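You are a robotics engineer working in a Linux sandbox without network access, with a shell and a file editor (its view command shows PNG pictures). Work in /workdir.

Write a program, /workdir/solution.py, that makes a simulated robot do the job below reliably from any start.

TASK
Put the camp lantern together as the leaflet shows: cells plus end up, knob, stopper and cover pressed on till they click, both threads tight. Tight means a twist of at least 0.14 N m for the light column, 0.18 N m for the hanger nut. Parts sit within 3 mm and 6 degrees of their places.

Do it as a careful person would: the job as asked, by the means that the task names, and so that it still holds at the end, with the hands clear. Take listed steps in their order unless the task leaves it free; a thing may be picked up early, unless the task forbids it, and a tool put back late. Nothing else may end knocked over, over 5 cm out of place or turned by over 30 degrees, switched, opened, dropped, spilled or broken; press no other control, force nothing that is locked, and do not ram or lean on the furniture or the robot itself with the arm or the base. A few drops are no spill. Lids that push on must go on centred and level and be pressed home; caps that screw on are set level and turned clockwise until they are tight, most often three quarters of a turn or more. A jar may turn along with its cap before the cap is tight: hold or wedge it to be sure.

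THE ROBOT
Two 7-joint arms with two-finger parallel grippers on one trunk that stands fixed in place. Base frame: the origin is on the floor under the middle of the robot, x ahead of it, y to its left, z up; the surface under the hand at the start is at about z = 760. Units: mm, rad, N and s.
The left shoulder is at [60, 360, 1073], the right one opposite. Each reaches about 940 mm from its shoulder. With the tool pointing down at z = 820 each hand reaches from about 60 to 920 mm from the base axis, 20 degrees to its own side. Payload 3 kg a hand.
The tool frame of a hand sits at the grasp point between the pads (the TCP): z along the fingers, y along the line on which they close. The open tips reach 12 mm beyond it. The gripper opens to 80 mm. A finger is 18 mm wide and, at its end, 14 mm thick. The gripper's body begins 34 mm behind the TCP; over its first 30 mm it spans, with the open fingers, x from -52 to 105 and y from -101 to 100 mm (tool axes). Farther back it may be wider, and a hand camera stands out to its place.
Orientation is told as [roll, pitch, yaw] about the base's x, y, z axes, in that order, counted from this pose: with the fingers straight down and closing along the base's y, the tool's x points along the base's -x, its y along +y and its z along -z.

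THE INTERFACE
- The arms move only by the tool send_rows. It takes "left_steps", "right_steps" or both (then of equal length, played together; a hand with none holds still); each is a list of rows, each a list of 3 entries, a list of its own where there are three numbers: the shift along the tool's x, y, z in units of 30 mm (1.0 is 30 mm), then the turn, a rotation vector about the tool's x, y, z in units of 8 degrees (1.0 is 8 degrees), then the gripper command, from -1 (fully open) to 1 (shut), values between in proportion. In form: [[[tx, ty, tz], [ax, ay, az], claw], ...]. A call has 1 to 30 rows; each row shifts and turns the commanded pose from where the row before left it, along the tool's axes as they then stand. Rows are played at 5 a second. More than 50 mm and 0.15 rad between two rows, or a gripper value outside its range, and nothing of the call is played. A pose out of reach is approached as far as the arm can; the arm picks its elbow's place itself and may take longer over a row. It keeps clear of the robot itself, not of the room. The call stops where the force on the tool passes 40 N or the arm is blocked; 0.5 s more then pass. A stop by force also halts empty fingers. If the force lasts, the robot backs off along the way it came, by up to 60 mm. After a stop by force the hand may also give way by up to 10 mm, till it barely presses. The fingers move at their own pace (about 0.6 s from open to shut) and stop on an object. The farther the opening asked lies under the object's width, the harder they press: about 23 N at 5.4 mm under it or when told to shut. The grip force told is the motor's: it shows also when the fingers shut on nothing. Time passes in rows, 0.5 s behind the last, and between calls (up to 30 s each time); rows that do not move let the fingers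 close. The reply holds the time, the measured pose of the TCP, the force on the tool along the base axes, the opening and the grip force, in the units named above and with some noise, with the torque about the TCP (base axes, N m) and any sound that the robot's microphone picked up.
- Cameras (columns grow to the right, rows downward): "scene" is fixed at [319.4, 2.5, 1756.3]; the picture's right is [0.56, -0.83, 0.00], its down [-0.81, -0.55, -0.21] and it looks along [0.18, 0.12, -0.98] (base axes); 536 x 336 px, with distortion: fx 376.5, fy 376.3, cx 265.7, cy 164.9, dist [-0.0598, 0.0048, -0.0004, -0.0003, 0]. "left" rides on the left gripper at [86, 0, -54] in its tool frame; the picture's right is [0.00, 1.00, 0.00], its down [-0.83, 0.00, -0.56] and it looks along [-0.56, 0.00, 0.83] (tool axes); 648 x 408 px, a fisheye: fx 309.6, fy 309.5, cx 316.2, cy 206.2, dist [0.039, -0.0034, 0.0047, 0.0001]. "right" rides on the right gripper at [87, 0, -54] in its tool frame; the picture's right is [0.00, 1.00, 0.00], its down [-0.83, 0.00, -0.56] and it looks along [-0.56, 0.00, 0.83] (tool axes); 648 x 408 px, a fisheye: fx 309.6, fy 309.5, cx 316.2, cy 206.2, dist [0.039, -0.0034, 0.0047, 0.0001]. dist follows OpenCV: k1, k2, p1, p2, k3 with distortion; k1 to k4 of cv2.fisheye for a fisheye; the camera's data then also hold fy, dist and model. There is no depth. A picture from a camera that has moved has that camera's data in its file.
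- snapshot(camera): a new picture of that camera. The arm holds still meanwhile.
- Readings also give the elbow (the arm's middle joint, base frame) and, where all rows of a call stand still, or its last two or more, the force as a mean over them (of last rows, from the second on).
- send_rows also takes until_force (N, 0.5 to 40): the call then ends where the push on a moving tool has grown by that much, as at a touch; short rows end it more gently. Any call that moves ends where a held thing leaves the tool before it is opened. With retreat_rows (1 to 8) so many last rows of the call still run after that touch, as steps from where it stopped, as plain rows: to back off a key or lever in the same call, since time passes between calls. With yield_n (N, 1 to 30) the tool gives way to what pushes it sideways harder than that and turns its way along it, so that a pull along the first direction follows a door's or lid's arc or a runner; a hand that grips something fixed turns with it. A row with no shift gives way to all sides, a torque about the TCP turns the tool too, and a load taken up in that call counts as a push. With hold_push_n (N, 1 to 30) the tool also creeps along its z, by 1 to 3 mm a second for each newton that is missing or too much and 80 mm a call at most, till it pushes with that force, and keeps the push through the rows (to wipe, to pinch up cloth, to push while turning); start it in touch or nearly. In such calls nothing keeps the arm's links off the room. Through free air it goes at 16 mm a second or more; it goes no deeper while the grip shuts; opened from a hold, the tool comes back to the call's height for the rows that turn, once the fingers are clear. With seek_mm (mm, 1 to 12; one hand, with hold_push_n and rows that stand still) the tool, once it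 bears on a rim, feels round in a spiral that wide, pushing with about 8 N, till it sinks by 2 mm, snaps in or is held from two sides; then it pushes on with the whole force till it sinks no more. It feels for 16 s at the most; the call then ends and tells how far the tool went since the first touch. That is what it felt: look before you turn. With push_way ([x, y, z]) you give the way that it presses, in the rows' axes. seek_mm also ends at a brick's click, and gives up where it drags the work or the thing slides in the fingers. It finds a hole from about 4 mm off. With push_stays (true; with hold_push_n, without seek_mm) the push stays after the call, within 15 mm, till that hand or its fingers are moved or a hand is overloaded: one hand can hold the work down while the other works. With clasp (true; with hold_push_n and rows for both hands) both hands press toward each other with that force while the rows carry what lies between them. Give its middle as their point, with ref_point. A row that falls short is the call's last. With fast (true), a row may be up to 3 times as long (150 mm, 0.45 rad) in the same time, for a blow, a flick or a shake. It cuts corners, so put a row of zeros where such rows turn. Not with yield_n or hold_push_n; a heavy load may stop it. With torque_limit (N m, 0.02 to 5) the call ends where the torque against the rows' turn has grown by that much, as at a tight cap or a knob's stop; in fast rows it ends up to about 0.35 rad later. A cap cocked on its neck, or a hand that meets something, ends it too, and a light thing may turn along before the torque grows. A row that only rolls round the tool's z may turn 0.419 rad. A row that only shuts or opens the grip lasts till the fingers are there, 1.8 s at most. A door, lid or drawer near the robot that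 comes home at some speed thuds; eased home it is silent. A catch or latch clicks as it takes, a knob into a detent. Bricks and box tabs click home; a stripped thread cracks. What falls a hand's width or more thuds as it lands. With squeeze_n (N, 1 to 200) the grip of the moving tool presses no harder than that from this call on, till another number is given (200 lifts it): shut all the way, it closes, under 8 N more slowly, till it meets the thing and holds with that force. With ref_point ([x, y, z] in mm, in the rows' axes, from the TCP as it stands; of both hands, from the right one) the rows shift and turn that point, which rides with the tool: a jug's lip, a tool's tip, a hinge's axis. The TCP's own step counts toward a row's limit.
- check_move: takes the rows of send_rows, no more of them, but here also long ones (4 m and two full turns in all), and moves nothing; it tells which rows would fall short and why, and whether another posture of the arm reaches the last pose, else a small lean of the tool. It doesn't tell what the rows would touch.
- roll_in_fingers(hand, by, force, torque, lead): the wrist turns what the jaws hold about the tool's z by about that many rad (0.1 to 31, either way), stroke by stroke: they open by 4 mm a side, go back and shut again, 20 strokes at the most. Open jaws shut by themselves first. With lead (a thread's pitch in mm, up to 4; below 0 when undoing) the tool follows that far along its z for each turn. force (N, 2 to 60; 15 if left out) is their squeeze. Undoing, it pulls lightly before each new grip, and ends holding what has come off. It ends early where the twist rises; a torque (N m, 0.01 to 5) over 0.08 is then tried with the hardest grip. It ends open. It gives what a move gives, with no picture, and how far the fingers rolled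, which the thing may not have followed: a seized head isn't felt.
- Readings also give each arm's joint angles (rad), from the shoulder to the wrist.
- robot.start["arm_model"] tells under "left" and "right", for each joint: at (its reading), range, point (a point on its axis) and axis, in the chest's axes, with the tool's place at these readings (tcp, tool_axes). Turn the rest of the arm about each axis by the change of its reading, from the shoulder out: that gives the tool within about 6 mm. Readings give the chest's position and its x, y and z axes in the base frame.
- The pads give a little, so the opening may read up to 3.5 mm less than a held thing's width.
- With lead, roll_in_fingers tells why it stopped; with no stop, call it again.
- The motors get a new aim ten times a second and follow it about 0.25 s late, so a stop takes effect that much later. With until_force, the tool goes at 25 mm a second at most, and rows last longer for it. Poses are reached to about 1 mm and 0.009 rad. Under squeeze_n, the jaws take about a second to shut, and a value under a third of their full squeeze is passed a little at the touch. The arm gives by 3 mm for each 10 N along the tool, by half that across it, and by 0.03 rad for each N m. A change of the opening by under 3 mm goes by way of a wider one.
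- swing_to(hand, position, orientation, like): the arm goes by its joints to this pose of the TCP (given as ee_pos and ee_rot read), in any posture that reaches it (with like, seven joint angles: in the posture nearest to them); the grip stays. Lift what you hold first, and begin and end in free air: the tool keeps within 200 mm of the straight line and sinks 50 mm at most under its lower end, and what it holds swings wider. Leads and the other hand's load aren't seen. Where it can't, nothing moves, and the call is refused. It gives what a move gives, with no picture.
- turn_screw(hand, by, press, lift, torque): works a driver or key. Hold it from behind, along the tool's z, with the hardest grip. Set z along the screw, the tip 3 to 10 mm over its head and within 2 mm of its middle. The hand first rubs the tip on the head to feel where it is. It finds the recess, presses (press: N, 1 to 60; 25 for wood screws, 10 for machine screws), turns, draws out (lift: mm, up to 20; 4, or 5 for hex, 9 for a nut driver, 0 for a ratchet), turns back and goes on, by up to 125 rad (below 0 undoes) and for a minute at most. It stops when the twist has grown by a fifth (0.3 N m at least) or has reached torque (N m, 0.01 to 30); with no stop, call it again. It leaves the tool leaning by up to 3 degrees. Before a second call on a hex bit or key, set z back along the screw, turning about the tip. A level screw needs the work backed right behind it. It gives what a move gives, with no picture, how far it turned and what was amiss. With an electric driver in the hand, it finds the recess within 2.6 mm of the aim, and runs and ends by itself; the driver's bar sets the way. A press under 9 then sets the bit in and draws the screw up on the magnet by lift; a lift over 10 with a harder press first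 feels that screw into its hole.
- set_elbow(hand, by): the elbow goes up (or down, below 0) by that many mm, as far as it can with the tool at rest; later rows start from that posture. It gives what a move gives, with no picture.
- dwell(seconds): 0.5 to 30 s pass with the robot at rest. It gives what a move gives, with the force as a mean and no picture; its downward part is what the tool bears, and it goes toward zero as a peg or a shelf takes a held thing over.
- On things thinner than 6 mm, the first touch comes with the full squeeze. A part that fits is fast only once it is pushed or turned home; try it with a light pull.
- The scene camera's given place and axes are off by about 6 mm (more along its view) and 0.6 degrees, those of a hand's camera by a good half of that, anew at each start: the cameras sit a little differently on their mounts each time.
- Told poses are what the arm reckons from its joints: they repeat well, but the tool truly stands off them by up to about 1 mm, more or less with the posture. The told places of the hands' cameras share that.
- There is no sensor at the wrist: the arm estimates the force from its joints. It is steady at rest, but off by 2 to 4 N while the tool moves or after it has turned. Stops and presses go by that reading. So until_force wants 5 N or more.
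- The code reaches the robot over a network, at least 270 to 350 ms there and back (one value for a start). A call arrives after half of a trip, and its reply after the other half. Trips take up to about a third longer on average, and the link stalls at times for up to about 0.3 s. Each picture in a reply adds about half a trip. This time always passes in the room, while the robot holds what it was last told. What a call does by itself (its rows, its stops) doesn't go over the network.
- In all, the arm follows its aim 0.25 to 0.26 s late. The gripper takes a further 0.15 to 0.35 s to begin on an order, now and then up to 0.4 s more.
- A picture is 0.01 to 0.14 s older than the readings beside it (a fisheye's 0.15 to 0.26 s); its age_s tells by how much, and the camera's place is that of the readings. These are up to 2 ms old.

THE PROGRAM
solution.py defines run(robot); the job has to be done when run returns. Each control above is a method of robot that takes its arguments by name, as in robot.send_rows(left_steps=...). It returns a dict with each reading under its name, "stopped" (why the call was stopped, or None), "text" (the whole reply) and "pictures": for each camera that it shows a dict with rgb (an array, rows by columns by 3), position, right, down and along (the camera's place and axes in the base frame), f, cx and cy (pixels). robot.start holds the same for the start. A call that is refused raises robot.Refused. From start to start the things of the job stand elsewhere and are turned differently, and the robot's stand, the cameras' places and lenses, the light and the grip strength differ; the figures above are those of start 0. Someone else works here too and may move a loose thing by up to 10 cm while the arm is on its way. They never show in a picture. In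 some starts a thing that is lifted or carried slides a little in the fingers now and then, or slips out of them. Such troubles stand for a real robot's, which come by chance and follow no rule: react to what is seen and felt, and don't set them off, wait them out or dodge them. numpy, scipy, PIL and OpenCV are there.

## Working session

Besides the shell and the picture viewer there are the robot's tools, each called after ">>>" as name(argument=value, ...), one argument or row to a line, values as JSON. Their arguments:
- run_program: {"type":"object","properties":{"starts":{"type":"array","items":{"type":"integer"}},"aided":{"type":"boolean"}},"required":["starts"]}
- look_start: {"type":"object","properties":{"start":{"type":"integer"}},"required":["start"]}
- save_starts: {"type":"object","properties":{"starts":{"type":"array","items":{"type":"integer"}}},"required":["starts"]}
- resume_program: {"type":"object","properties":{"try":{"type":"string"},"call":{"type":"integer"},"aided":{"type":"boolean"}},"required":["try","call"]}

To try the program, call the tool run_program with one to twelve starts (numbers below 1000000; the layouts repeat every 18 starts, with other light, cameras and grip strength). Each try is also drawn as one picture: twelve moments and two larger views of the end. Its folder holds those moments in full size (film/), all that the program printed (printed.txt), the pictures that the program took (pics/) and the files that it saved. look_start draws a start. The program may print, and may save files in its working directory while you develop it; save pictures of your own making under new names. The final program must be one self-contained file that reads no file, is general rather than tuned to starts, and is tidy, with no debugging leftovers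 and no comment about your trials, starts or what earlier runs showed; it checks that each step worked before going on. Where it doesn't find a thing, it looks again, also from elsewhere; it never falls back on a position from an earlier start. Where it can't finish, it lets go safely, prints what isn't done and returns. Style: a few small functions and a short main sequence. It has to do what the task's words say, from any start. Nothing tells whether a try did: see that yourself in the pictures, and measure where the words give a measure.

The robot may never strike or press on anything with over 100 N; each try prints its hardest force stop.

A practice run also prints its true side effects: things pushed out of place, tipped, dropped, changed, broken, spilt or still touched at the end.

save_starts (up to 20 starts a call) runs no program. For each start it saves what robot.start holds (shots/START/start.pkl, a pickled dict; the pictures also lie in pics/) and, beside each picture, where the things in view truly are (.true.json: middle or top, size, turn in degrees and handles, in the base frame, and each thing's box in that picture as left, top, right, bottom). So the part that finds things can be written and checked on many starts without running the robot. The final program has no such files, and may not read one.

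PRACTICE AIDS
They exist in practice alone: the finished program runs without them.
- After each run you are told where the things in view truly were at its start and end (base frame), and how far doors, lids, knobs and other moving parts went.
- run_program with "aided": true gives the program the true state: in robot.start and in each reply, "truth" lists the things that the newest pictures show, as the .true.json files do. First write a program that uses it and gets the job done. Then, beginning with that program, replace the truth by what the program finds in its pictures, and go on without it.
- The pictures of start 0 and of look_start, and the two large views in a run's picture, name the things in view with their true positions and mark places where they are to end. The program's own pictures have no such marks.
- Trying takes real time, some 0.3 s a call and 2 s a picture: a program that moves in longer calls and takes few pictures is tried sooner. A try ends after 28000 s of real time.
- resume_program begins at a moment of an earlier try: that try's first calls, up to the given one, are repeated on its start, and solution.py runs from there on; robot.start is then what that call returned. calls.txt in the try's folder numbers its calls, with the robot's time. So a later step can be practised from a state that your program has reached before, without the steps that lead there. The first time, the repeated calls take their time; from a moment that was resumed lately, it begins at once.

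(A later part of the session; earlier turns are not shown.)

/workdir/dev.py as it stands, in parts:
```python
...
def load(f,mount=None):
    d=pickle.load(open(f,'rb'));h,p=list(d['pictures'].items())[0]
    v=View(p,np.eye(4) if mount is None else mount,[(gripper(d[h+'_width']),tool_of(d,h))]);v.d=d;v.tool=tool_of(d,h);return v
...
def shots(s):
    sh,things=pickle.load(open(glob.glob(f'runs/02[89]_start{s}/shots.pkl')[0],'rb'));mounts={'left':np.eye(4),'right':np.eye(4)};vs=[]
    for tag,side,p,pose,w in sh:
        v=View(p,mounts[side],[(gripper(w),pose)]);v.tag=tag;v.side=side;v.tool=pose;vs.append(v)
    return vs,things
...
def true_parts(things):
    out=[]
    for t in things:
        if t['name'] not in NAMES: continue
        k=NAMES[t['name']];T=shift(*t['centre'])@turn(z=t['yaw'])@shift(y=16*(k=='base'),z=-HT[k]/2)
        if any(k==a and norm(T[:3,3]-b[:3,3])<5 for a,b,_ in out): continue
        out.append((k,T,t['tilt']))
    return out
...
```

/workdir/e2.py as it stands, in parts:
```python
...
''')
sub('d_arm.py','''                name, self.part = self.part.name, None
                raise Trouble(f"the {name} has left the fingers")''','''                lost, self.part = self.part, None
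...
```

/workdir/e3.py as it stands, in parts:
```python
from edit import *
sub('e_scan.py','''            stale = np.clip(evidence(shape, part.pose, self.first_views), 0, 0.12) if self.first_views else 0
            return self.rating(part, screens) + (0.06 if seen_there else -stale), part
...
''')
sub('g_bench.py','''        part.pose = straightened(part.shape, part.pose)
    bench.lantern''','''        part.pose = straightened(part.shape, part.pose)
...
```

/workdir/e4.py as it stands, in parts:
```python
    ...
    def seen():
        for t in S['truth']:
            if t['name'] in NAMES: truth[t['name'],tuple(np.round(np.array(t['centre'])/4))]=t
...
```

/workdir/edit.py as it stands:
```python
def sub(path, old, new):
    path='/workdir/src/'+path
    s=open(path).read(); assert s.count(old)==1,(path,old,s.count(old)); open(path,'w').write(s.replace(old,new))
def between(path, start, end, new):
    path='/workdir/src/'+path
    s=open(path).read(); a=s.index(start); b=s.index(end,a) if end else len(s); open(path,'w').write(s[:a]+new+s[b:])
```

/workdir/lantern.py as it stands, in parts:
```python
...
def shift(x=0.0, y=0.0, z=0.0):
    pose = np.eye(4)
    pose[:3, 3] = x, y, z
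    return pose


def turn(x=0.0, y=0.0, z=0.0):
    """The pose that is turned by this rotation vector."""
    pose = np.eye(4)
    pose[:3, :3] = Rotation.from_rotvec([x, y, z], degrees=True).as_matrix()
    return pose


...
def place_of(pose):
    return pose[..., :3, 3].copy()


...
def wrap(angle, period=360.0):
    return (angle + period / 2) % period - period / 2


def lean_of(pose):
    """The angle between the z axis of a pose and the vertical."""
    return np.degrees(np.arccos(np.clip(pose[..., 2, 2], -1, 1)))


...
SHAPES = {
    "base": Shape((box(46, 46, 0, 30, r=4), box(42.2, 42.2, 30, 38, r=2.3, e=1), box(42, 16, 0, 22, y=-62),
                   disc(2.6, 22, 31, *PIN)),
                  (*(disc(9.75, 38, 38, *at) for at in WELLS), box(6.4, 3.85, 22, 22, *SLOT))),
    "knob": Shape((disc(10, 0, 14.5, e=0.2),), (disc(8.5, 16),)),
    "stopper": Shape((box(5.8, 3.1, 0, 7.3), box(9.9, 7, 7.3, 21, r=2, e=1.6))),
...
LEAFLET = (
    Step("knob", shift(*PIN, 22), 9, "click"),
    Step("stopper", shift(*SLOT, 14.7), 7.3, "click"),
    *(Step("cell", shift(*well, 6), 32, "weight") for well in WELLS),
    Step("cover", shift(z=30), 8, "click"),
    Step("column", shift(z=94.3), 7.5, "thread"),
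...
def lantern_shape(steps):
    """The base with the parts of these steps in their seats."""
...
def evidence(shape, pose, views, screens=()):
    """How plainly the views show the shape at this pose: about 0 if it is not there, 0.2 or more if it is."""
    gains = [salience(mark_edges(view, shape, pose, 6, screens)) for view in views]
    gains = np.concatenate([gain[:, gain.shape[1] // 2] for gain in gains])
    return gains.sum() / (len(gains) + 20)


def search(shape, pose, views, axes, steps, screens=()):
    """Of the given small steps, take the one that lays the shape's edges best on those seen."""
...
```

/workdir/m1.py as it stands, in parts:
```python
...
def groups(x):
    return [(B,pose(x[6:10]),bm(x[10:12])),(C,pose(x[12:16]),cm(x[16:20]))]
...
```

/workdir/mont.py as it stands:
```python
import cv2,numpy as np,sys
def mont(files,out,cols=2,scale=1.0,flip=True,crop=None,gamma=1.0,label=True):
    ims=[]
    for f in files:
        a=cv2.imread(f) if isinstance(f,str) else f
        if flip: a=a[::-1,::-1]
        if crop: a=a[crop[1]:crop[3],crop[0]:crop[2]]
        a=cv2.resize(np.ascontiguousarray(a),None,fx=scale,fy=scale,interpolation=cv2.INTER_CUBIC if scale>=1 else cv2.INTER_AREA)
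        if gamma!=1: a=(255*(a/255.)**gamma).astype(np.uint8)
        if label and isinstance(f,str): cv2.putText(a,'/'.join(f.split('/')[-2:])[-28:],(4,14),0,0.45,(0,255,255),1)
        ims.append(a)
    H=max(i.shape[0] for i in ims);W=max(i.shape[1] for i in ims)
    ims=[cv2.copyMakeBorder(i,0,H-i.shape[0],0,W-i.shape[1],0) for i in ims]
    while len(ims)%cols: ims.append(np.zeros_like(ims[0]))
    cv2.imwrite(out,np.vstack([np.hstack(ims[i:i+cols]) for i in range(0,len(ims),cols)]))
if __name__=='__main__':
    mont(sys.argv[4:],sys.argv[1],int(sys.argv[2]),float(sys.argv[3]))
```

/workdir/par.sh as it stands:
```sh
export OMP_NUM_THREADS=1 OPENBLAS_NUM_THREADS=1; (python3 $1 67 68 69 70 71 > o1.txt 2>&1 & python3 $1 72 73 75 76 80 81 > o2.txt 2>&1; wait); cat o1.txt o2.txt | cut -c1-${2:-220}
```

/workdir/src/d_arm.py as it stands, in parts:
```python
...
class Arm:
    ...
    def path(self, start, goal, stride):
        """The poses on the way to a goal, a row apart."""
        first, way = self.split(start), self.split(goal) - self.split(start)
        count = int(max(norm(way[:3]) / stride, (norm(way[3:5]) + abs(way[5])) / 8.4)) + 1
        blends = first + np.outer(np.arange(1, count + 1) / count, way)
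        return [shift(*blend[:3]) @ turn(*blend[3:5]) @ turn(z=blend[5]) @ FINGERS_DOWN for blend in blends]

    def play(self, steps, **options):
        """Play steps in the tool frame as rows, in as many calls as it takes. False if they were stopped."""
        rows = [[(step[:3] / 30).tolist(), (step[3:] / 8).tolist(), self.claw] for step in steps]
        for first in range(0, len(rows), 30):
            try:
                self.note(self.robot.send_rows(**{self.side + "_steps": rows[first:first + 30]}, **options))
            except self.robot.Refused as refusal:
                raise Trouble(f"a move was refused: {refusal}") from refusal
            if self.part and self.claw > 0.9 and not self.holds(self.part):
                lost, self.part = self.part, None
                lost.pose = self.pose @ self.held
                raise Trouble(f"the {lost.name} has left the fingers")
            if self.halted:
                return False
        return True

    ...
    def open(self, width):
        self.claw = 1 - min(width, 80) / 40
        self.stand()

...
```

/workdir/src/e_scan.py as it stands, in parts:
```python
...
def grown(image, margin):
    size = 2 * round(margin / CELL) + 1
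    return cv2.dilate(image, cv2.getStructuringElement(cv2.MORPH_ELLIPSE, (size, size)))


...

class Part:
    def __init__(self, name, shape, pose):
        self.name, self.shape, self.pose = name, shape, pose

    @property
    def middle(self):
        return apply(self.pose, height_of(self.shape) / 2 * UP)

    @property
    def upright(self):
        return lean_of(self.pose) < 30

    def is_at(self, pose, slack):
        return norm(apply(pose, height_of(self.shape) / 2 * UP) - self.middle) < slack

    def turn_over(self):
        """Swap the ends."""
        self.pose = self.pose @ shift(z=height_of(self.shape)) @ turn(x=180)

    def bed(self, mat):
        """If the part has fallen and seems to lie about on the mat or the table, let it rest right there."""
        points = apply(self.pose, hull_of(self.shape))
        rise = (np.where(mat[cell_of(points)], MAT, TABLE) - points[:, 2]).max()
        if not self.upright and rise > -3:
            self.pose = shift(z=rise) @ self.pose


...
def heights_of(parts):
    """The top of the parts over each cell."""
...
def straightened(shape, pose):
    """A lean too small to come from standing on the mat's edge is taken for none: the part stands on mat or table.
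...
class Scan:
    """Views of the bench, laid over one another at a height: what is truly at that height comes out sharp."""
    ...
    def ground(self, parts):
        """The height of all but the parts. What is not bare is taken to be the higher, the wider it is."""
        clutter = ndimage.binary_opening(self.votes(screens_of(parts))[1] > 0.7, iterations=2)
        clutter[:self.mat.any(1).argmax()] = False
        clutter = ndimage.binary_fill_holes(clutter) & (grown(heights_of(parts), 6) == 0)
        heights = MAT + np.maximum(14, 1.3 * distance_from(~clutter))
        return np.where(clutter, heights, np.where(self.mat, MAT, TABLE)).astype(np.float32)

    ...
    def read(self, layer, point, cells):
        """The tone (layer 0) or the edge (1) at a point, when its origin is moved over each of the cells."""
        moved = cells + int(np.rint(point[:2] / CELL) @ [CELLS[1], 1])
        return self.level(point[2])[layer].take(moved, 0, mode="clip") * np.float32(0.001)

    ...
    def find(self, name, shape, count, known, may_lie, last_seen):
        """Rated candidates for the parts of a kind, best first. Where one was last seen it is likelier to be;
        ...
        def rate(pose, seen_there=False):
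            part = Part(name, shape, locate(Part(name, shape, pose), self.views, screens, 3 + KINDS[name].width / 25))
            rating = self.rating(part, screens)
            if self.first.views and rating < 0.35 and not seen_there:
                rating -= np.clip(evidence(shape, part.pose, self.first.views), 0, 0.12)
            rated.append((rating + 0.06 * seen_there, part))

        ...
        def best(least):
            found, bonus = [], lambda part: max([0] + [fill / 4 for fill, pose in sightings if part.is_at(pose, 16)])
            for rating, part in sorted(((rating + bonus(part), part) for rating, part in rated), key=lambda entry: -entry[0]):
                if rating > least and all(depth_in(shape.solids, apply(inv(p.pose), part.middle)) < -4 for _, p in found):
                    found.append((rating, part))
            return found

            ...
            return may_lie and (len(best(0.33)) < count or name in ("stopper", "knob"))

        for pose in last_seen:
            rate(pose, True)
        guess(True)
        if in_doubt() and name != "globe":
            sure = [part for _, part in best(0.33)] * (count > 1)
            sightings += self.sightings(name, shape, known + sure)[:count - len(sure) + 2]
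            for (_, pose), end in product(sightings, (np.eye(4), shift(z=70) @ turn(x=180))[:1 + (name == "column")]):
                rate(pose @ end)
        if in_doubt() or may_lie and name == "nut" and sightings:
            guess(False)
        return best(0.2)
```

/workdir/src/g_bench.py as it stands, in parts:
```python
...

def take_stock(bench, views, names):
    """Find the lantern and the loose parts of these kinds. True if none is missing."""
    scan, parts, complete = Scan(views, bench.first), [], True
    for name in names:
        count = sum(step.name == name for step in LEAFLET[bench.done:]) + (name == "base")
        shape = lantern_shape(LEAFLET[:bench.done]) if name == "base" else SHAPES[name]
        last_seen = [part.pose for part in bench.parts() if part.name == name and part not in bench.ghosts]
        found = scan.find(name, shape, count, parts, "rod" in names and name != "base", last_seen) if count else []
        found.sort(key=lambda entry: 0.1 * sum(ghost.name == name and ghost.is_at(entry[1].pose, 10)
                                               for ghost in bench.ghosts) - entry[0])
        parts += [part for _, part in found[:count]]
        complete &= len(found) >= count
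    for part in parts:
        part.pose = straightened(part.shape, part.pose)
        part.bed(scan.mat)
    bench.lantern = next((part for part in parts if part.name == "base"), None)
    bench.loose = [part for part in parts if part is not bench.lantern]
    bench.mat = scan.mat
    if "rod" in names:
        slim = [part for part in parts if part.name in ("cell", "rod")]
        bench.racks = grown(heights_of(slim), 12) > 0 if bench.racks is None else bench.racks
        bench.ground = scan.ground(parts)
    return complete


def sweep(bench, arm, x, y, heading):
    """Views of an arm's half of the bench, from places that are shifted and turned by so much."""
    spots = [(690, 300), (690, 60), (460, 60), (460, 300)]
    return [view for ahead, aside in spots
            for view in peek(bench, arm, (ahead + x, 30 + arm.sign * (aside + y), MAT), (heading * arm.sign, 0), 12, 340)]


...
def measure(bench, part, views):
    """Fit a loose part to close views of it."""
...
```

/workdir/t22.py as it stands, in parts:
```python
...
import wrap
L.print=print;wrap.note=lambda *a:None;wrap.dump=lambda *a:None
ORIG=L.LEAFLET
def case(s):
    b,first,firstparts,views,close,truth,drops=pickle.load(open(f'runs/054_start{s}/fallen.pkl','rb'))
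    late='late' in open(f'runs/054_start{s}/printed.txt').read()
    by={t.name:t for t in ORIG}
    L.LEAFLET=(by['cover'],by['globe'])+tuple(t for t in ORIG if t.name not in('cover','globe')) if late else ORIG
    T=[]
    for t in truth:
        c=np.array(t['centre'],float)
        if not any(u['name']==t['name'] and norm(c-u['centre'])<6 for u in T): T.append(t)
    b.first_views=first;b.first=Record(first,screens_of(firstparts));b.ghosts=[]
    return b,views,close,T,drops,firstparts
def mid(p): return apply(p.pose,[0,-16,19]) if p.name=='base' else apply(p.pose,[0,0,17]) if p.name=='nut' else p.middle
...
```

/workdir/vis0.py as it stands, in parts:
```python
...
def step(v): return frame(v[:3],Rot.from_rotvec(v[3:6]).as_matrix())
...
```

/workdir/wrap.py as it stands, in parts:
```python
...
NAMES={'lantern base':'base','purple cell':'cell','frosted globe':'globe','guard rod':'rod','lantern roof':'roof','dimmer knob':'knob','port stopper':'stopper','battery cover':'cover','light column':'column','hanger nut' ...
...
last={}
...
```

```bash
cd /workdir; cat > /tmp/p3.py <<'E'
import sys; sys.path.insert(0,'/workdir')
from edit import *
sub('d_arm.py','''                lost.pose = self.pose @ self.held
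''','''                lost.slipped = self.pose @ self.held
''')
sub('e_scan.py','''class Part:
    def __init__(self, name, shape, pose):
        self.name, self.shape, self.pose = name, shape, pose
''','''class Part:
    """`slipped` is the pose at which it left the fingers, if it did."""

    def __init__(self, name, shape, pose):
        self.name, self.shape, self.pose, self.slipped = name, shape, pose, None
''')
sub('e_scan.py','evidence(shape, part.pose, self.first.views), 0, 0.12)','evidence(shape, part.pose, *self.first), 0, 0.12)')
sub('e_scan.py','part.middle)) < -4 for _, p in found','part.middle)) < -7 for _, p in found')
sub('e_scan.py','''            for (_, pose), end in product(sightings, (np.eye(4), shift(z=70) @ turn(x=180))[:1 + (name == "column")]):
                rate(pose @ end)
''','''            sightings += [(fill, pose @ shift(z=70) @ turn(x=180)) for fill, pose in sightings if name == "column"]
            for _, pose in sightings:
                rate(pose)
''')
between('g_bench.py','def take_stock(','def sweep(','''def leads(bench, name):
    """The poses at which parts of a kind were last seen. One that slipped over its seat may have dropped right in."""
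    poses = [part.pose for part in bench.parts() if part.name == name and part not in bench.ghosts]
    for part in bench.loose:
        if part.name == name and part.slipped is not None:
            seat = bench.lantern.pose @ LEAFLET[bench.done].seat
            poses += [seat] * bool(norm(place_of(part.slipped - seat)[:2]) < 10)
    return poses


def doubt(bench, part):
    """What speaks against a find: that it is far from where its like was last, or where a close look showed none."""
    poses = [pose for old in bench.parts() if old.name == part.name for pose in (old.pose, old.slipped) if pose is not None]
    distance = min([norm(place_of(pose - part.pose)[:2]) for pose in poses] or [0])
    return min(distance / 2000, 0.15) + 0.1 * sum(ghost.name == part.name and ghost.is_at(part.pose, 10) for ghost in bench.ghosts)


def take_stock(bench, views, names):
    """Find the lantern and the loose parts of these kinds. True if none is missing."""
    scan, parts, complete = Scan(views, bench.first), [], True
    for name in names:
        count = sum(step.name == name for step in LEAFLET[bench.done:]) + (name == "base")
        shape = lantern_shape(LEAFLET[:bench.done]) if name == "base" else SHAPES[name]
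        found = scan.find(name, shape, count, parts, "rod" in names and name != "base", leads(bench, name)) if count else []
        found.sort(key=lambda entry: doubt(bench, entry[1]) - entry[0])
        parts += [part for _, part in found[:count]]
        complete &= len(found) >= count
    for part in parts:
        part.pose = straightened(part.shape, part.pose)
        part.bed(scan.mat)
    bench.lantern = next((part for part in parts if part.name == "base"), None)
    bench.loose = [part for part in parts if part is not bench.lantern]
    bench.mat = scan.mat
    if "rod" in names:
        slim = [part for part in parts if part.name in ("cell", "rod")]
        bench.racks = grown(heights_of(slim), 12) > 0 if bench.racks is None else bench.racks
        bench.ground = scan.ground(parts)
    return complete


''')
E
python3 /tmp/p3.py; ./build.sh; python3 - <<'E'
s=open('/workdir/t22.py').read()
s=s.replace("    return b,views,close,T,drops,firstparts","""    for p in b.parts(): p.slipped=None
    for n,at in drops:
        p=Part(n,SHAPES[n],shift(z=3000)@at);p.slipped=at;b.loose.append(p);b.ghosts.append(p)
    return b,views,close,T,drops,firstparts""")
open('/workdir/t22.py','w').write(s)
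E
cat > t29.py <<'E'
from t22 import *
for s in map(int,sys.argv[1:]):
    b0,views,close,T,drops,fp=case(s);b=pickle.load(open(f'found/f{s}.pkl','rb'));o=[]
    for c,vs in close:
        t=min(T,key=lambda t:norm(c-t['centre']));ps=[p for p in b.loose if p.name==NAMES[t['name']] and norm(mid(p)-c)<30]
        if not ps or len(vs)<2 or t['tilt']<3 and c[2]<810: continue
        p=min(ps,key=lambda p:norm(mid(p)-c));e0,l0=norm(mid(p)-c),lean_of(p.pose)
        try: L.measure(b,p,vs);r=''
        except Trouble: r=' REJECTED'
        ax=p.pose[:3,2];d=mid(p)-c
        o.append(f"{p.name} e{e0:.0f}>{norm(d):.1f}(ax{d@ax:.0f} z{d[2]:.0f}) l{l0:.0f}>{lean_of(p.pose):.0f}/{t['tilt']} v{wrap.last['ev']:.2f}{r}")
    print(s,'; '.join(o),flush=True)
E
sed -i 's/^L.print=print;/L.print=print;wrap.log=lambda *a:None;/' t22.py; bash par.sh t22.py 420 | grep -oE "^[0-9]+|(MISS|FALSE) [^;]*" | tr '\n' ' '; echo; bash par.sh t29.py 400
```

```text
67 MISS rod[686, 2, 897] t0 MISS nut[477, -134, 796] t0 FALSE nut[313, 386, 791] l90 r0.42 FALSE rod[585, -223, 776] l91 r0.35 68 MISS rod[654, -20, 897] t0 FALSE rod[657, -136, 802] l0 r0.23 69 MISS cell[717, 103, 774] t80 MISS stopper[643, 32, 810] t93 MISS cover[583, 3, 829] t30 MISS nut[355, -164, 777] t0 FALSE cover[584, 14, 829] l40 r0.31 FALSE nut[372, -168, 779] l84 r0.36 70 71 MISS rod[662, -129, 771] t90 MISS rod[692, -159, 808] t0 MISS nut[632, -28, 783] t0 FALSE nut[662, -153, 783] l0 r0.21 FALSE rod[576, -65, 771] l89 r0.36 FALSE rod[648, -114, 806] l155 r0.25 72 MISS nut[59, 190, 60] t90 FALSE nut[308, -109, 774] l13 r0.21 73 MISS cell[646, 192, 775] t90 MISS globe[603, 209, 803] t0 MISS cover[593, 191, 833] t0 MISS nut[1038, -597, 14] t88 FALSE cover[596, 194, 805] l10 r0.35 FALSE globe[598, 210, 812] l0 r0.31 FALSE nut[599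, 200, 859] l0 r0.22 75 MISS roof[444, 88, 778] t180 FALSE roof[442, 86, 787] l4 r0.32 76 80 MISS cover[531, 161, 833] t0 MISS nut[503, -86, 796] t0 FALSE cover[538, 169, 814] l10 r0.34 FALSE nut[323, -187, 779] l93 r0.23 81 
67 rod e4>2.7(ax-1 z2) l89>87/90 v0.23; rod e4>4.8(ax-5 z1) l90>92/90 v0.18
68 rod e3>1.1(ax-0 z0) l91>90/90 v0.18; rod e2>2.2(ax-0 z2) l87>87/90 v0.13 REJECTED
69 cell e3>3.1(ax-1 z3) l85>85/90 v0.17; cell e1>1.3(ax-0 z-0) l90>90/90 v0.19; cell e2>1.1(ax-1 z0) l91>89/90 v0.21; cover e12>11.8(ax-6 z0) l40>40/30 v0.12 REJECTED
70 rod e3>3.0(ax-2 z-0) l90>90/90 v0.12 REJECTED; cover e1>0.4(ax-0 z-0) l4>4/4 v0.37; column e1>0.8(ax0 z0) l79>79/79 v0.26
71 rod e2>1.7(ax2 z2) l0>0/0 v0.31; roof e4>1.0(ax0 z1) l14>22/22 v0.32
72 rod e2>1.8(ax-0 z2) l88>88/90 v0.13 REJECTED; stopper e5>1.0(ax-0 z0) l17>91/90 v0.26
73 cell e1>1.0(ax-0 z-1) l88>89/90 v0.27; cell e2>1.4(ax-1 z1) l112>111/110 v0.27; stopper e4>4.5(ax-3 z-3) l0>0/90 v0.26
75 rod e1>1.0(ax0 z0) l89>89/90 v0.12 REJECTED; rod e2>1.9(ax-1 z0) l91>90/90 v0.19; rod e3>1.4(ax1 z-0) l91>90/90 v0.22; roof e9>13.0(ax13 z13) l4>0/180 v0.22; stopper e4>0.5(ax-0 z0) l0>89/90 v0.21
76 cell e1>1.0(ax-1 z0) l90>90/90 v0.27; cell e4>4.5(ax-1 z4) l85>85/99 v0.14 REJECTED; nut e8>8.8(ax-6 z9) l116>126/127 v0.32
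80 
81 cell e2>1.1(ax-1 z1) l85>97/96 v0.24; cell e1>0.8(ax0 z1) l90>91/90 v0.23
```

```bash
cd /workdir; cat > t30.py <<'E'
from dev import *
import re
TR={}
def truth(lay):
    if lay not in TR: TR[lay]=true_parts(shots(18+lay)[1])
    return TR[lay]
if __name__=='__main__':
  for f in sorted(glob.glob(sys.argv[1])):
    s=int(re.search(r'start(\d+)',f)[1]);txt=open(f).read();m=re.search(r'cpu\n((?:       .*\n)+)',txt);o=[]
    for l in m[1].splitlines():
        n,x,y,z,yaw,lean,r=re.match(r'\s+(\w+) \[\s*(\S+)\s+(\S+)\s+(\S+)\s*\] y(\S+) l(\S+) (\S+)',l).groups();p=np.array([x,y,z],float)
        e,t=min((norm((p-T[:3,3])[:2]),t) for k,T,t in truth(s%18) if k==n)
        if e>4 or float(r)<.36 or abs(float(lean)-t)>4: o.append(f'{n} e{e:.0f} l{lean}/{t} r{r}')
    print(s,s%18,len(m[1].splitlines()),'; '.join(o))
E
python3 t30.py 'runs/05[24]*/log.txt'
```

```text
54 0 16 
55 1 16 
57 3 16 globe e8 l12.0/12 r0.43; cell e535 l93.2/74 r0.28
58 4 16 cell e1 l0.0/0 r0.34; cell e1 l0.0/0 r0.34; cell e1 l0.0/0 r0.34; cell e1 l0.0/0 r0.33
59 5 16 globe e7 l9.6/10 r0.42; cell e1 l0.0/0 r0.34; cell e1 l0.0/0 r0.33; cell e1 l0.0/0 r0.32; cell e1 l0.0/0 r0.32
61 7 16 stopper e2 l0.0/90 r0.30
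62 8 16 
63 9 16 cell e1 l0.0/0 r0.34
64 10 16 globe e5 l8.2/8 r0.44; cell e2 l0.0/0 r0.35
65 11 16 cell e2 l0.0/0 r0.35; cell e2 l0.0/0 r0.33; cell e2 l0.0/0 r0.33
66 12 16 cell e2 l0.0/0 r0.34; cell e2 l0.0/0 r0.33; cell e4 l0.0/0 r0.32
74 2 16 
67 13 16 
68 14 16 cell e1 l0.0/0 r0.35
69 15 16 cell e29 l103.2/76 r0.26; nut e1 l83.2/0 r0.35
70 16 16 cell e1 l0.0/0 r0.35
71 17 16 cell e0 l0.0/0 r0.35; cell e1 l0.0/0 r0.33
72 0 16 
73 1 16 
75 3 16 globe e8 l11.9/12 r0.43; cell e28 l99.2/74 r0.22
76 4 16 cell e0 l0.0/0 r0.35; cell e0 l0.0/0 r0.34
79 7 16 stopper e2 l0.0/90 r0.32
80 8 16 
81 9 16 cell e0 l0.0/0 r0.35; cell e0 l0.0/0 r0.35
```

```bash
cd /workdir; ls; wc -l src/*; cat build.sh; cat edit.py
```

```text
__pycache__
b56.pkl
build.sh
d0000_hold_rod.pkl
d0000_track.pkl
det.py
det.sh
dev.py
e1.py
e2.py
e3.py
e4.py
edit.py
ex.py
exp.py
found
lantern.py
lib0.py
m0left.pkl
m1.py
m2.py
m3.py
m4.py
m5.py
m56.pkl
mont.py
mounts.pkl
o1.txt
o2.txt
o3.txt
o4.txt
par.sh
pics
queue.txt
runs
shots
solution.py
solution_cap.py
src
src_bak1
src_bak2
src_bak3
src_bak4
start0
survey.txt
t1.py
t10.py
t11.py
t12.py
t13.py
t14.py
t15.py
t16.py
t17.py
t18.py
t19.py
t2.py
t20.py
t21.py
t22.py
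t23.py
t24.py
t25.py
t26.py
t27.py
t28.py
t29.py
t3.py
t30.py
t4.py
t5.py
t6.py
t7.py
t8.py
t9.py
v
vis0.py
wrap.py
   85 src/a_head.py
  194 src/b_shapes.py
  160 src/c_view.py
  135 src/d_arm.py
  364 src/e_scan.py
  216 src/f_plan.py
  230 src/g_bench.py
  245 src/h_work.py
   74 src/i_main.py
 1703 total
#!/bin/bash
cd /workdir; cat src/[a-z]_*.py | sed -e :a -e '/^\n*$/{$d;N;ba' -e '}' > lantern.py
def sub(path, old, new):
    path='/workdir/src/'+path
    s=open(path).read(); assert s.count(old)==1,(path,old,s.count(old)); open(path,'w').write(s.replace(old,new))
def between(path, start, end, new):
    path='/workdir/src/'+path
    s=open(path).read(); a=s.index(start); b=s.index(end,a) if end else len(s); open(path,'w').write(s[:a]+new+s[b:])
```

```bash
cd /workdir; cat src/a_*.py src/b_*.py
```

```text
"""Put the camp lantern together as its leaflet shows.

The hand cameras find each part and fit a solid model to its edges. Grasps are chosen so
that the hand clears everything around, every part is measured again in the fingers above
its place, and every step is checked by feel and by sight before the next one begins.
Lengths are in mm, angles in degrees, poses are 4 x 4 matrices in the robot's base frame.
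"""
import re
from collections import namedtuple
from contextlib import suppress
from functools import lru_cache
from itertools import product

import cv2
import numpy as np
from numpy.linalg import inv, norm
from scipy import ndimage
from scipy.spatial.transform import Rotation


class Trouble(Exception):
    """A step did not work out."""


# ---------------------------------------------------------------- poses

UP = np.array([0.0, 0.0, 1.0])


def shift(x=0.0, y=0.0, z=0.0):
    pose = np.eye(4)
    pose[:3, 3] = x, y, z
    return pose


def turn(x=0.0, y=0.0, z=0.0):
    """The pose that is turned by this rotation vector."""
    pose = np.eye(4)
    pose[:3, :3] = Rotation.from_rotvec([x, y, z], degrees=True).as_matrix()
    return pose


def nudge(step):
    """The pose for a step of three shifts and three turns."""
    return shift(*step[:3]) @ turn(*step[3:])


def step_of(pose):
    return np.r_[pose[:3, 3], Rotation.from_matrix(pose[:3, :3]).as_rotvec(degrees=True)]


def steps_along(poses):
    return [step_of(inv(here) @ there) for here, there in zip(poses, poses[1:])]


def apply(pose, points):
    """Points carried by a pose, or by each of a stack of poses."""
    moved = np.asarray(points, float) @ np.swapaxes(pose[..., :3, :3], -1, -2)
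    return moved + (pose[:3, 3] if pose.ndim == 2 else pose[:, None, :3, 3])


def place_of(pose):
    return pose[..., :3, 3].copy()


def unit(vectors):
    return vectors / (norm(vectors, axis=-1, keepdims=True) + 1e-9)


def bearing(vector):
    return np.degrees(np.arctan2(vector[..., 1], vector[..., 0]))


def wrap(angle, period=360.0):
    return (angle + period / 2) % period - period / 2


def lean_of(pose):
    """The angle between the z axis of a pose and the vertical."""
    return np.degrees(np.arccos(np.clip(pose[..., 2, 2], -1, 1)))


FINGERS_DOWN = turn(y=180)


# ---------------------------------------------------------------- shapes

# An upright prism: middle x, y, half sides a, b, corner radius r, from z0 to z1, edges rounded by e.
Solid = namedtuple("Solid", "x y a b r z0 z1 e")
# Solids; rims: further outlines in their top faces, such as holes; bulk: room taken by what has no fixed outline.
Shape = namedtuple("Shape", "solids rims bulk", defaults=[(), ()])
CORNERS = ((1, 1), (-1, 1), (-1, -1), (1, -1))


def disc(r, z0, z1=None, x=0.0, y=0.0, e=0.0):
    return Solid(x, y, r, r, r, z0, z0 if z1 is None else z1, e)


def box(a, b, z0, z1=None, x=0.0, y=0.0, r=0.2, e=0.0):
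    return Solid(x, y, a, b, r, z0, z0 if z1 is None else z1, e)


WELLS = [(21.0 * i, 21.0 * j) for i, j in CORNERS]
ROD_HOLES = [(33.0 * i, 33.0 * j) for i, j in CORNERS]
PIN, SLOT = (-22.0, -63.0), (22.0, -63.0)

SHAPES = {
    "base": Shape((box(46, 46, 0, 30, r=4), box(42.2, 42.2, 30, 38, r=2.3, e=1), box(42, 16, 0, 22, y=-62),
                   disc(2.6, 22, 31, *PIN)),
                  (*(disc(9.75, 38, 38, *at) for at in WELLS), box(6.4, 3.85, 22, 22, *SLOT))),
    "knob": Shape((disc(10, 0, 14.5, e=0.2),), (disc(8.5, 16),)),
    "stopper": Shape((box(5.8, 3.1, 0, 7.3), box(9.9, 7, 7.3, 21, r=2, e=1.6))),
    "cell": Shape((disc(9.1, 0, 65, e=1),), (disc(7.2, 65),)),
    "cover": Shape((box(46, 46, 0, 58, r=4.5, e=0.7), disc(24.5, 58, 71.8, e=1)),
                   (disc(9, 71.8), *(disc(5.4, 58, 58, *at) for at in ROD_HOLES))),
    "column": Shape((disc(8, 0, 7.5), disc(13.3, 7.5, 22, e=1.5), disc(10, 22, 66), disc(3.8, 66, 93.5))),
    "globe": Shape((disc(28.5, 0, 74),), (disc(25.2, 74),)),
    "rod": Shape((disc(5, 1.15, 83.85), disc(3.85, 0, 85))),
    "roof": Shape((box(46, 46, 0, 12.7, r=4.3, e=0.3), disc(16.7, 12.7, 25, e=0.3)), (disc(4.4, 25),)),
    "nut": Shape((disc(14, 0, 15, e=0.9),), (), (disc(11, 15, 34),)),
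}

BEIGE, TEAL, PURPLE, RED, ORANGE = (165, 145, 115), (48, 98, 90), (105, 55, 125), (200, 78, 62), (230, 129, 56)
WHITE, CREAM, GREY, STEEL, DARK = (230, 220, 205), (172, 154, 112), (168, 158, 145), (120, 104, 75), (63, 58, 50)
# Heights at which a part can be held (the best first), its width there, the angle after which it looks the same,
# and some points in it with the colours that show there.
Kind = namedtuple("Kind", "grips width period spots")
KINDS = {
    "cover": Kind((72,), 49, 90, {(0, 0, 10): TEAL}),
    "base": Kind((), 92, 360, {(0, -70, 14): TEAL}),
    "roof": Kind((29,), 33.4, 90, {(0, 0, 5): TEAL}),
    "globe": Kind((72, 55, 37), 57, 15, {}),
    "cell": Kind((58, 45, 30, 15), 18.2, 15, {(0, 0, z): PURPLE for z in (40, 25, 8, 52)} | {(0, 0, 65): WHITE}),
    "stopper": Kind((21, 14), 19.8, 180, {(0, 0, 14): RED}),
    "knob": Kind((20, 10), 20, 15, {(0, 0, 8): ORANGE}),
    "column": Kind((63, 50, 35), 20, 15, {(0, 0, 45): CREAM, (0, 0, 85): GREY}),
    "nut": Kind((18.5, 9), 28, 15, {(0, 0, 6): DARK, (0, 0, 31): GREY}),
    "rod": Kind((79, 62, 42), 10, 15, {(0, 0, 50): STEEL, (0, 0, 85): WHITE}),
}

# Where a part sits in the lantern, how far above that it meets its guide, and what holds it.
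Step = namedtuple("Step", "name seat guide hold")
LEAFLET = (
    Step("knob", shift(*PIN, 22), 9, "click"),
    Step("stopper", shift(*SLOT, 14.7), 7.3, "click"),
    *(Step("cell", shift(*well, 6), 32, "weight") for well in WELLS),
    Step("cover", shift(z=30), 8, "click"),
    Step("column", shift(z=94.3), 7.5, "thread"),
    Step("globe", shift(z=88), 14, "weight"),
    *(Step("rod", shift(*hole, 76), 12, "weight") for hole in ROD_HOLES),
    Step("roof", shift(z=154), 34, "weight"),
    Step("nut", shift(z=179), 9, "thread"),
)


def lantern_shape(steps):
    """The base with the parts of these steps in their seats."""
    fields = [list(field) for field in SHAPES["base"]]
    for step in steps:
        x, y, z = place_of(step.seat)
        for field, solids in zip(fields, SHAPES[step.name]):
            field += [s._replace(x=s.x + x, y=s.y + y, z0=s.z0 + z, z1=s.z1 + z) for s in solids]
    return Shape(*map(tuple, fields))


def height_of(shape):
    return max(solid.z1 for solid in shape.solids)


def gripper(opening):
    """The fingers and the body of a hand, in its tool frame."""
    half = opening / 2
    fingers = [solid for side in (-1, 1) for solid in (
        box(9.2, 7.5, -7, 12, y=side * (half + 7.5)),
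        box(10, 6.5, -15, -7, y=side * (half + 14)),
        box(11, 8.5, -34, -15, y=side * (half + 18)))]
    return (*fingers, box(21, 103, -112, -34))


CAMERA = np.array([86.0, 0.0, -54.0])
CAMERAS_AND_WRIST = (box(12, 16, -86, -45, x=-43), box(21, 13, -88, -49, x=92), box(30, 6, -104, -72, x=50),
                     disc(48, -260, -104))


@lru_cache(maxsize=None)
def outline(solid, gap):
    """Points about a gap apart round the cross-section of a solid, and their outward normals."""
    core = np.array(CORNERS + CORNERS[:1]) * [solid.a - solid.r, solid.b - solid.r]
    points, angles = [], []
    for k in range(4):
        count = round(solid.r * np.pi / 2 / min(gap, 0.3 * solid.r + 0.6))
        angles += [90 * (k + (i + 0.5) / count) for i in range(count)]
        points += [core[k]] * count
        count = int(np.ceil(norm(core[k + 1] - core[k]) / gap))
        angles += [90 * (k + 1)] * count
        points += [core[k] + (core[k + 1] - core[k]) * (i + 0.5) / count for i in range(count)]
    normals = np.c_[np.cos(np.radians(angles)), np.sin(np.radians(angles)), np.zeros(len(angles))]
    return np.c_[np.array(points) + [solid.x, solid.y], normals[:, 2]] + solid.r * normals, normals


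def hull(solid):
    """Points round the bottom and the top of a solid."""
    return np.vstack([outline(solid, 9.0)[0] + z * UP for z in (solid.z0, solid.z1)])


def hull_of(shape):
    return np.vstack([hull(solid) for solid in shape.solids + shape.bulk])


@lru_cache(maxsize=None)
def hand_points(opening):
    """Points on a hand, in its tool frame, with a little room to spare round all but the fingers."""
    *fingers, body = gripper(opening)
    bulky = [s._replace(a=s.a + 2, b=s.b + 2, z1=s.z1 + 3) for s in (body, *CAMERAS_AND_WRIST)]
    points = []
    for s in fingers + bulky:
        points += [outline(s, 10.0)[0] + z * UP for z in np.arange(s.z1, max(s.z0, s.z1 - 80), -25)]
        points += [outline(s._replace(a=s.a - inset, b=s.b - inset, r=max(s.r - inset, 0.2)), 10.0)[0] + s.z1 * UP
                   for inset in range(9, int(min(s.a, s.b)), 9)]
    return np.vstack(points)


FACETS = np.r_[[[np.cos(a), np.sin(a), 0] for a in np.arange(12) * np.pi / 12], [UP]]


def screened(solids, eye, points, grow=0.0):
    """Which points lie behind one of the solids, as seen from the eye."""
    along = (points - eye) @ FACETS.T
    along[np.abs(along) < 1e-9] = 1e-9
    hidden = np.zeros(len(points), bool)
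    for s in solids:
        half = np.abs(FACETS[:, :2]) @ [s.a - s.r, s.b - s.r] + s.r + grow
        half[-1] = (s.z1 - s.z0) / 2 + grow
        middle = FACETS @ ([s.x, s.y, (s.z0 + s.z1) / 2] - eye)
        near, far = (middle - half) / along, (middle + half) / along
        enter, leave = np.minimum(near, far).max(1), np.maximum(near, far).min(1)
        hidden |= (enter < leave) & (enter < 1) & (leave > 0)
    return hidden


def edges(shape, eye, gap=2.0):
    """Points on those edges of a shape that face the eye, and the way each edge runs."""
    points, ways = [], []
    for solid in shape.solids + shape.rims:
        ring, normals = outline(solid, gap)
        for z, side in {solid.z0: -1, solid.z1: 1}.items():
            sight = eye - ring - z * UP
            out, over = (sight * normals).sum(1), side * sight[:, 2]
            slant = np.where(out * over < 0, np.arctan2(abs(out), abs(over)), np.pi / 4)[:, None]
            inset = (1 - np.cos(slant)) * normals + (1 - np.sin(slant)) * side * UP
            facing = (out > 0) | (over > 0)
            points.append((ring + z * UP - solid.e * inset)[facing])
            ways.append(np.cross(UP, normals)[facing])
        heights = np.arange(solid.z0 + gap / 2, solid.z1, gap)
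        core = np.array(CORNERS) * [solid.a - solid.r, solid.b - solid.r] + [solid.x, solid.y]
        to_core = (core - eye[:2]) @ [1, 1j]
        for side in (-1, 1) if len(heights) and abs(to_core).min() > solid.r * 1.2 else ():
            graze = to_core * np.exp(1j * side * np.arcsin(solid.r / abs(to_core)))
            k = np.argmax(side * np.angle(graze * to_core.mean().conjugate()))
            touch = side * 1j * solid.r * graze[k] / abs(graze[k])
            points.append(np.r_[core[k] + [touch.real, touch.imag], 0] + heights[:, None] * UP)
            ways.append(np.tile(UP, (len(heights), 1)))
    points, ways = np.vstack(points), np.vstack(ways)
    seen = ~screened(shape.solids, eye, points, -0.4 - max(solid.e for solid in shape.solids) / 2)
    return points[seen], ways[seen]


def depth_in(solids, points):
    """How deep points lie in the solids; outside of them, minus their distance."""
    depth = np.full(points.shape[:-1], -np.inf)
    for s in solids:
        dx, dy = np.abs(points[..., 0] - s.x) - s.a + s.r, np.abs(points[..., 1] - s.y) - s.b + s.r
        side = np.hypot(np.maximum(dx, 0), np.maximum(dy, 0)) + np.minimum(np.maximum(dx, dy), 0) - s.r
        top = np.maximum(s.z0 - points[..., 2], points[..., 2] - s.z1)
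        outside = np.hypot(np.maximum(side, 0), np.maximum(top, 0)) + np.minimum(np.maximum(side, top), 0)
        depth = np.maximum(depth, -outside)
    return depth
```

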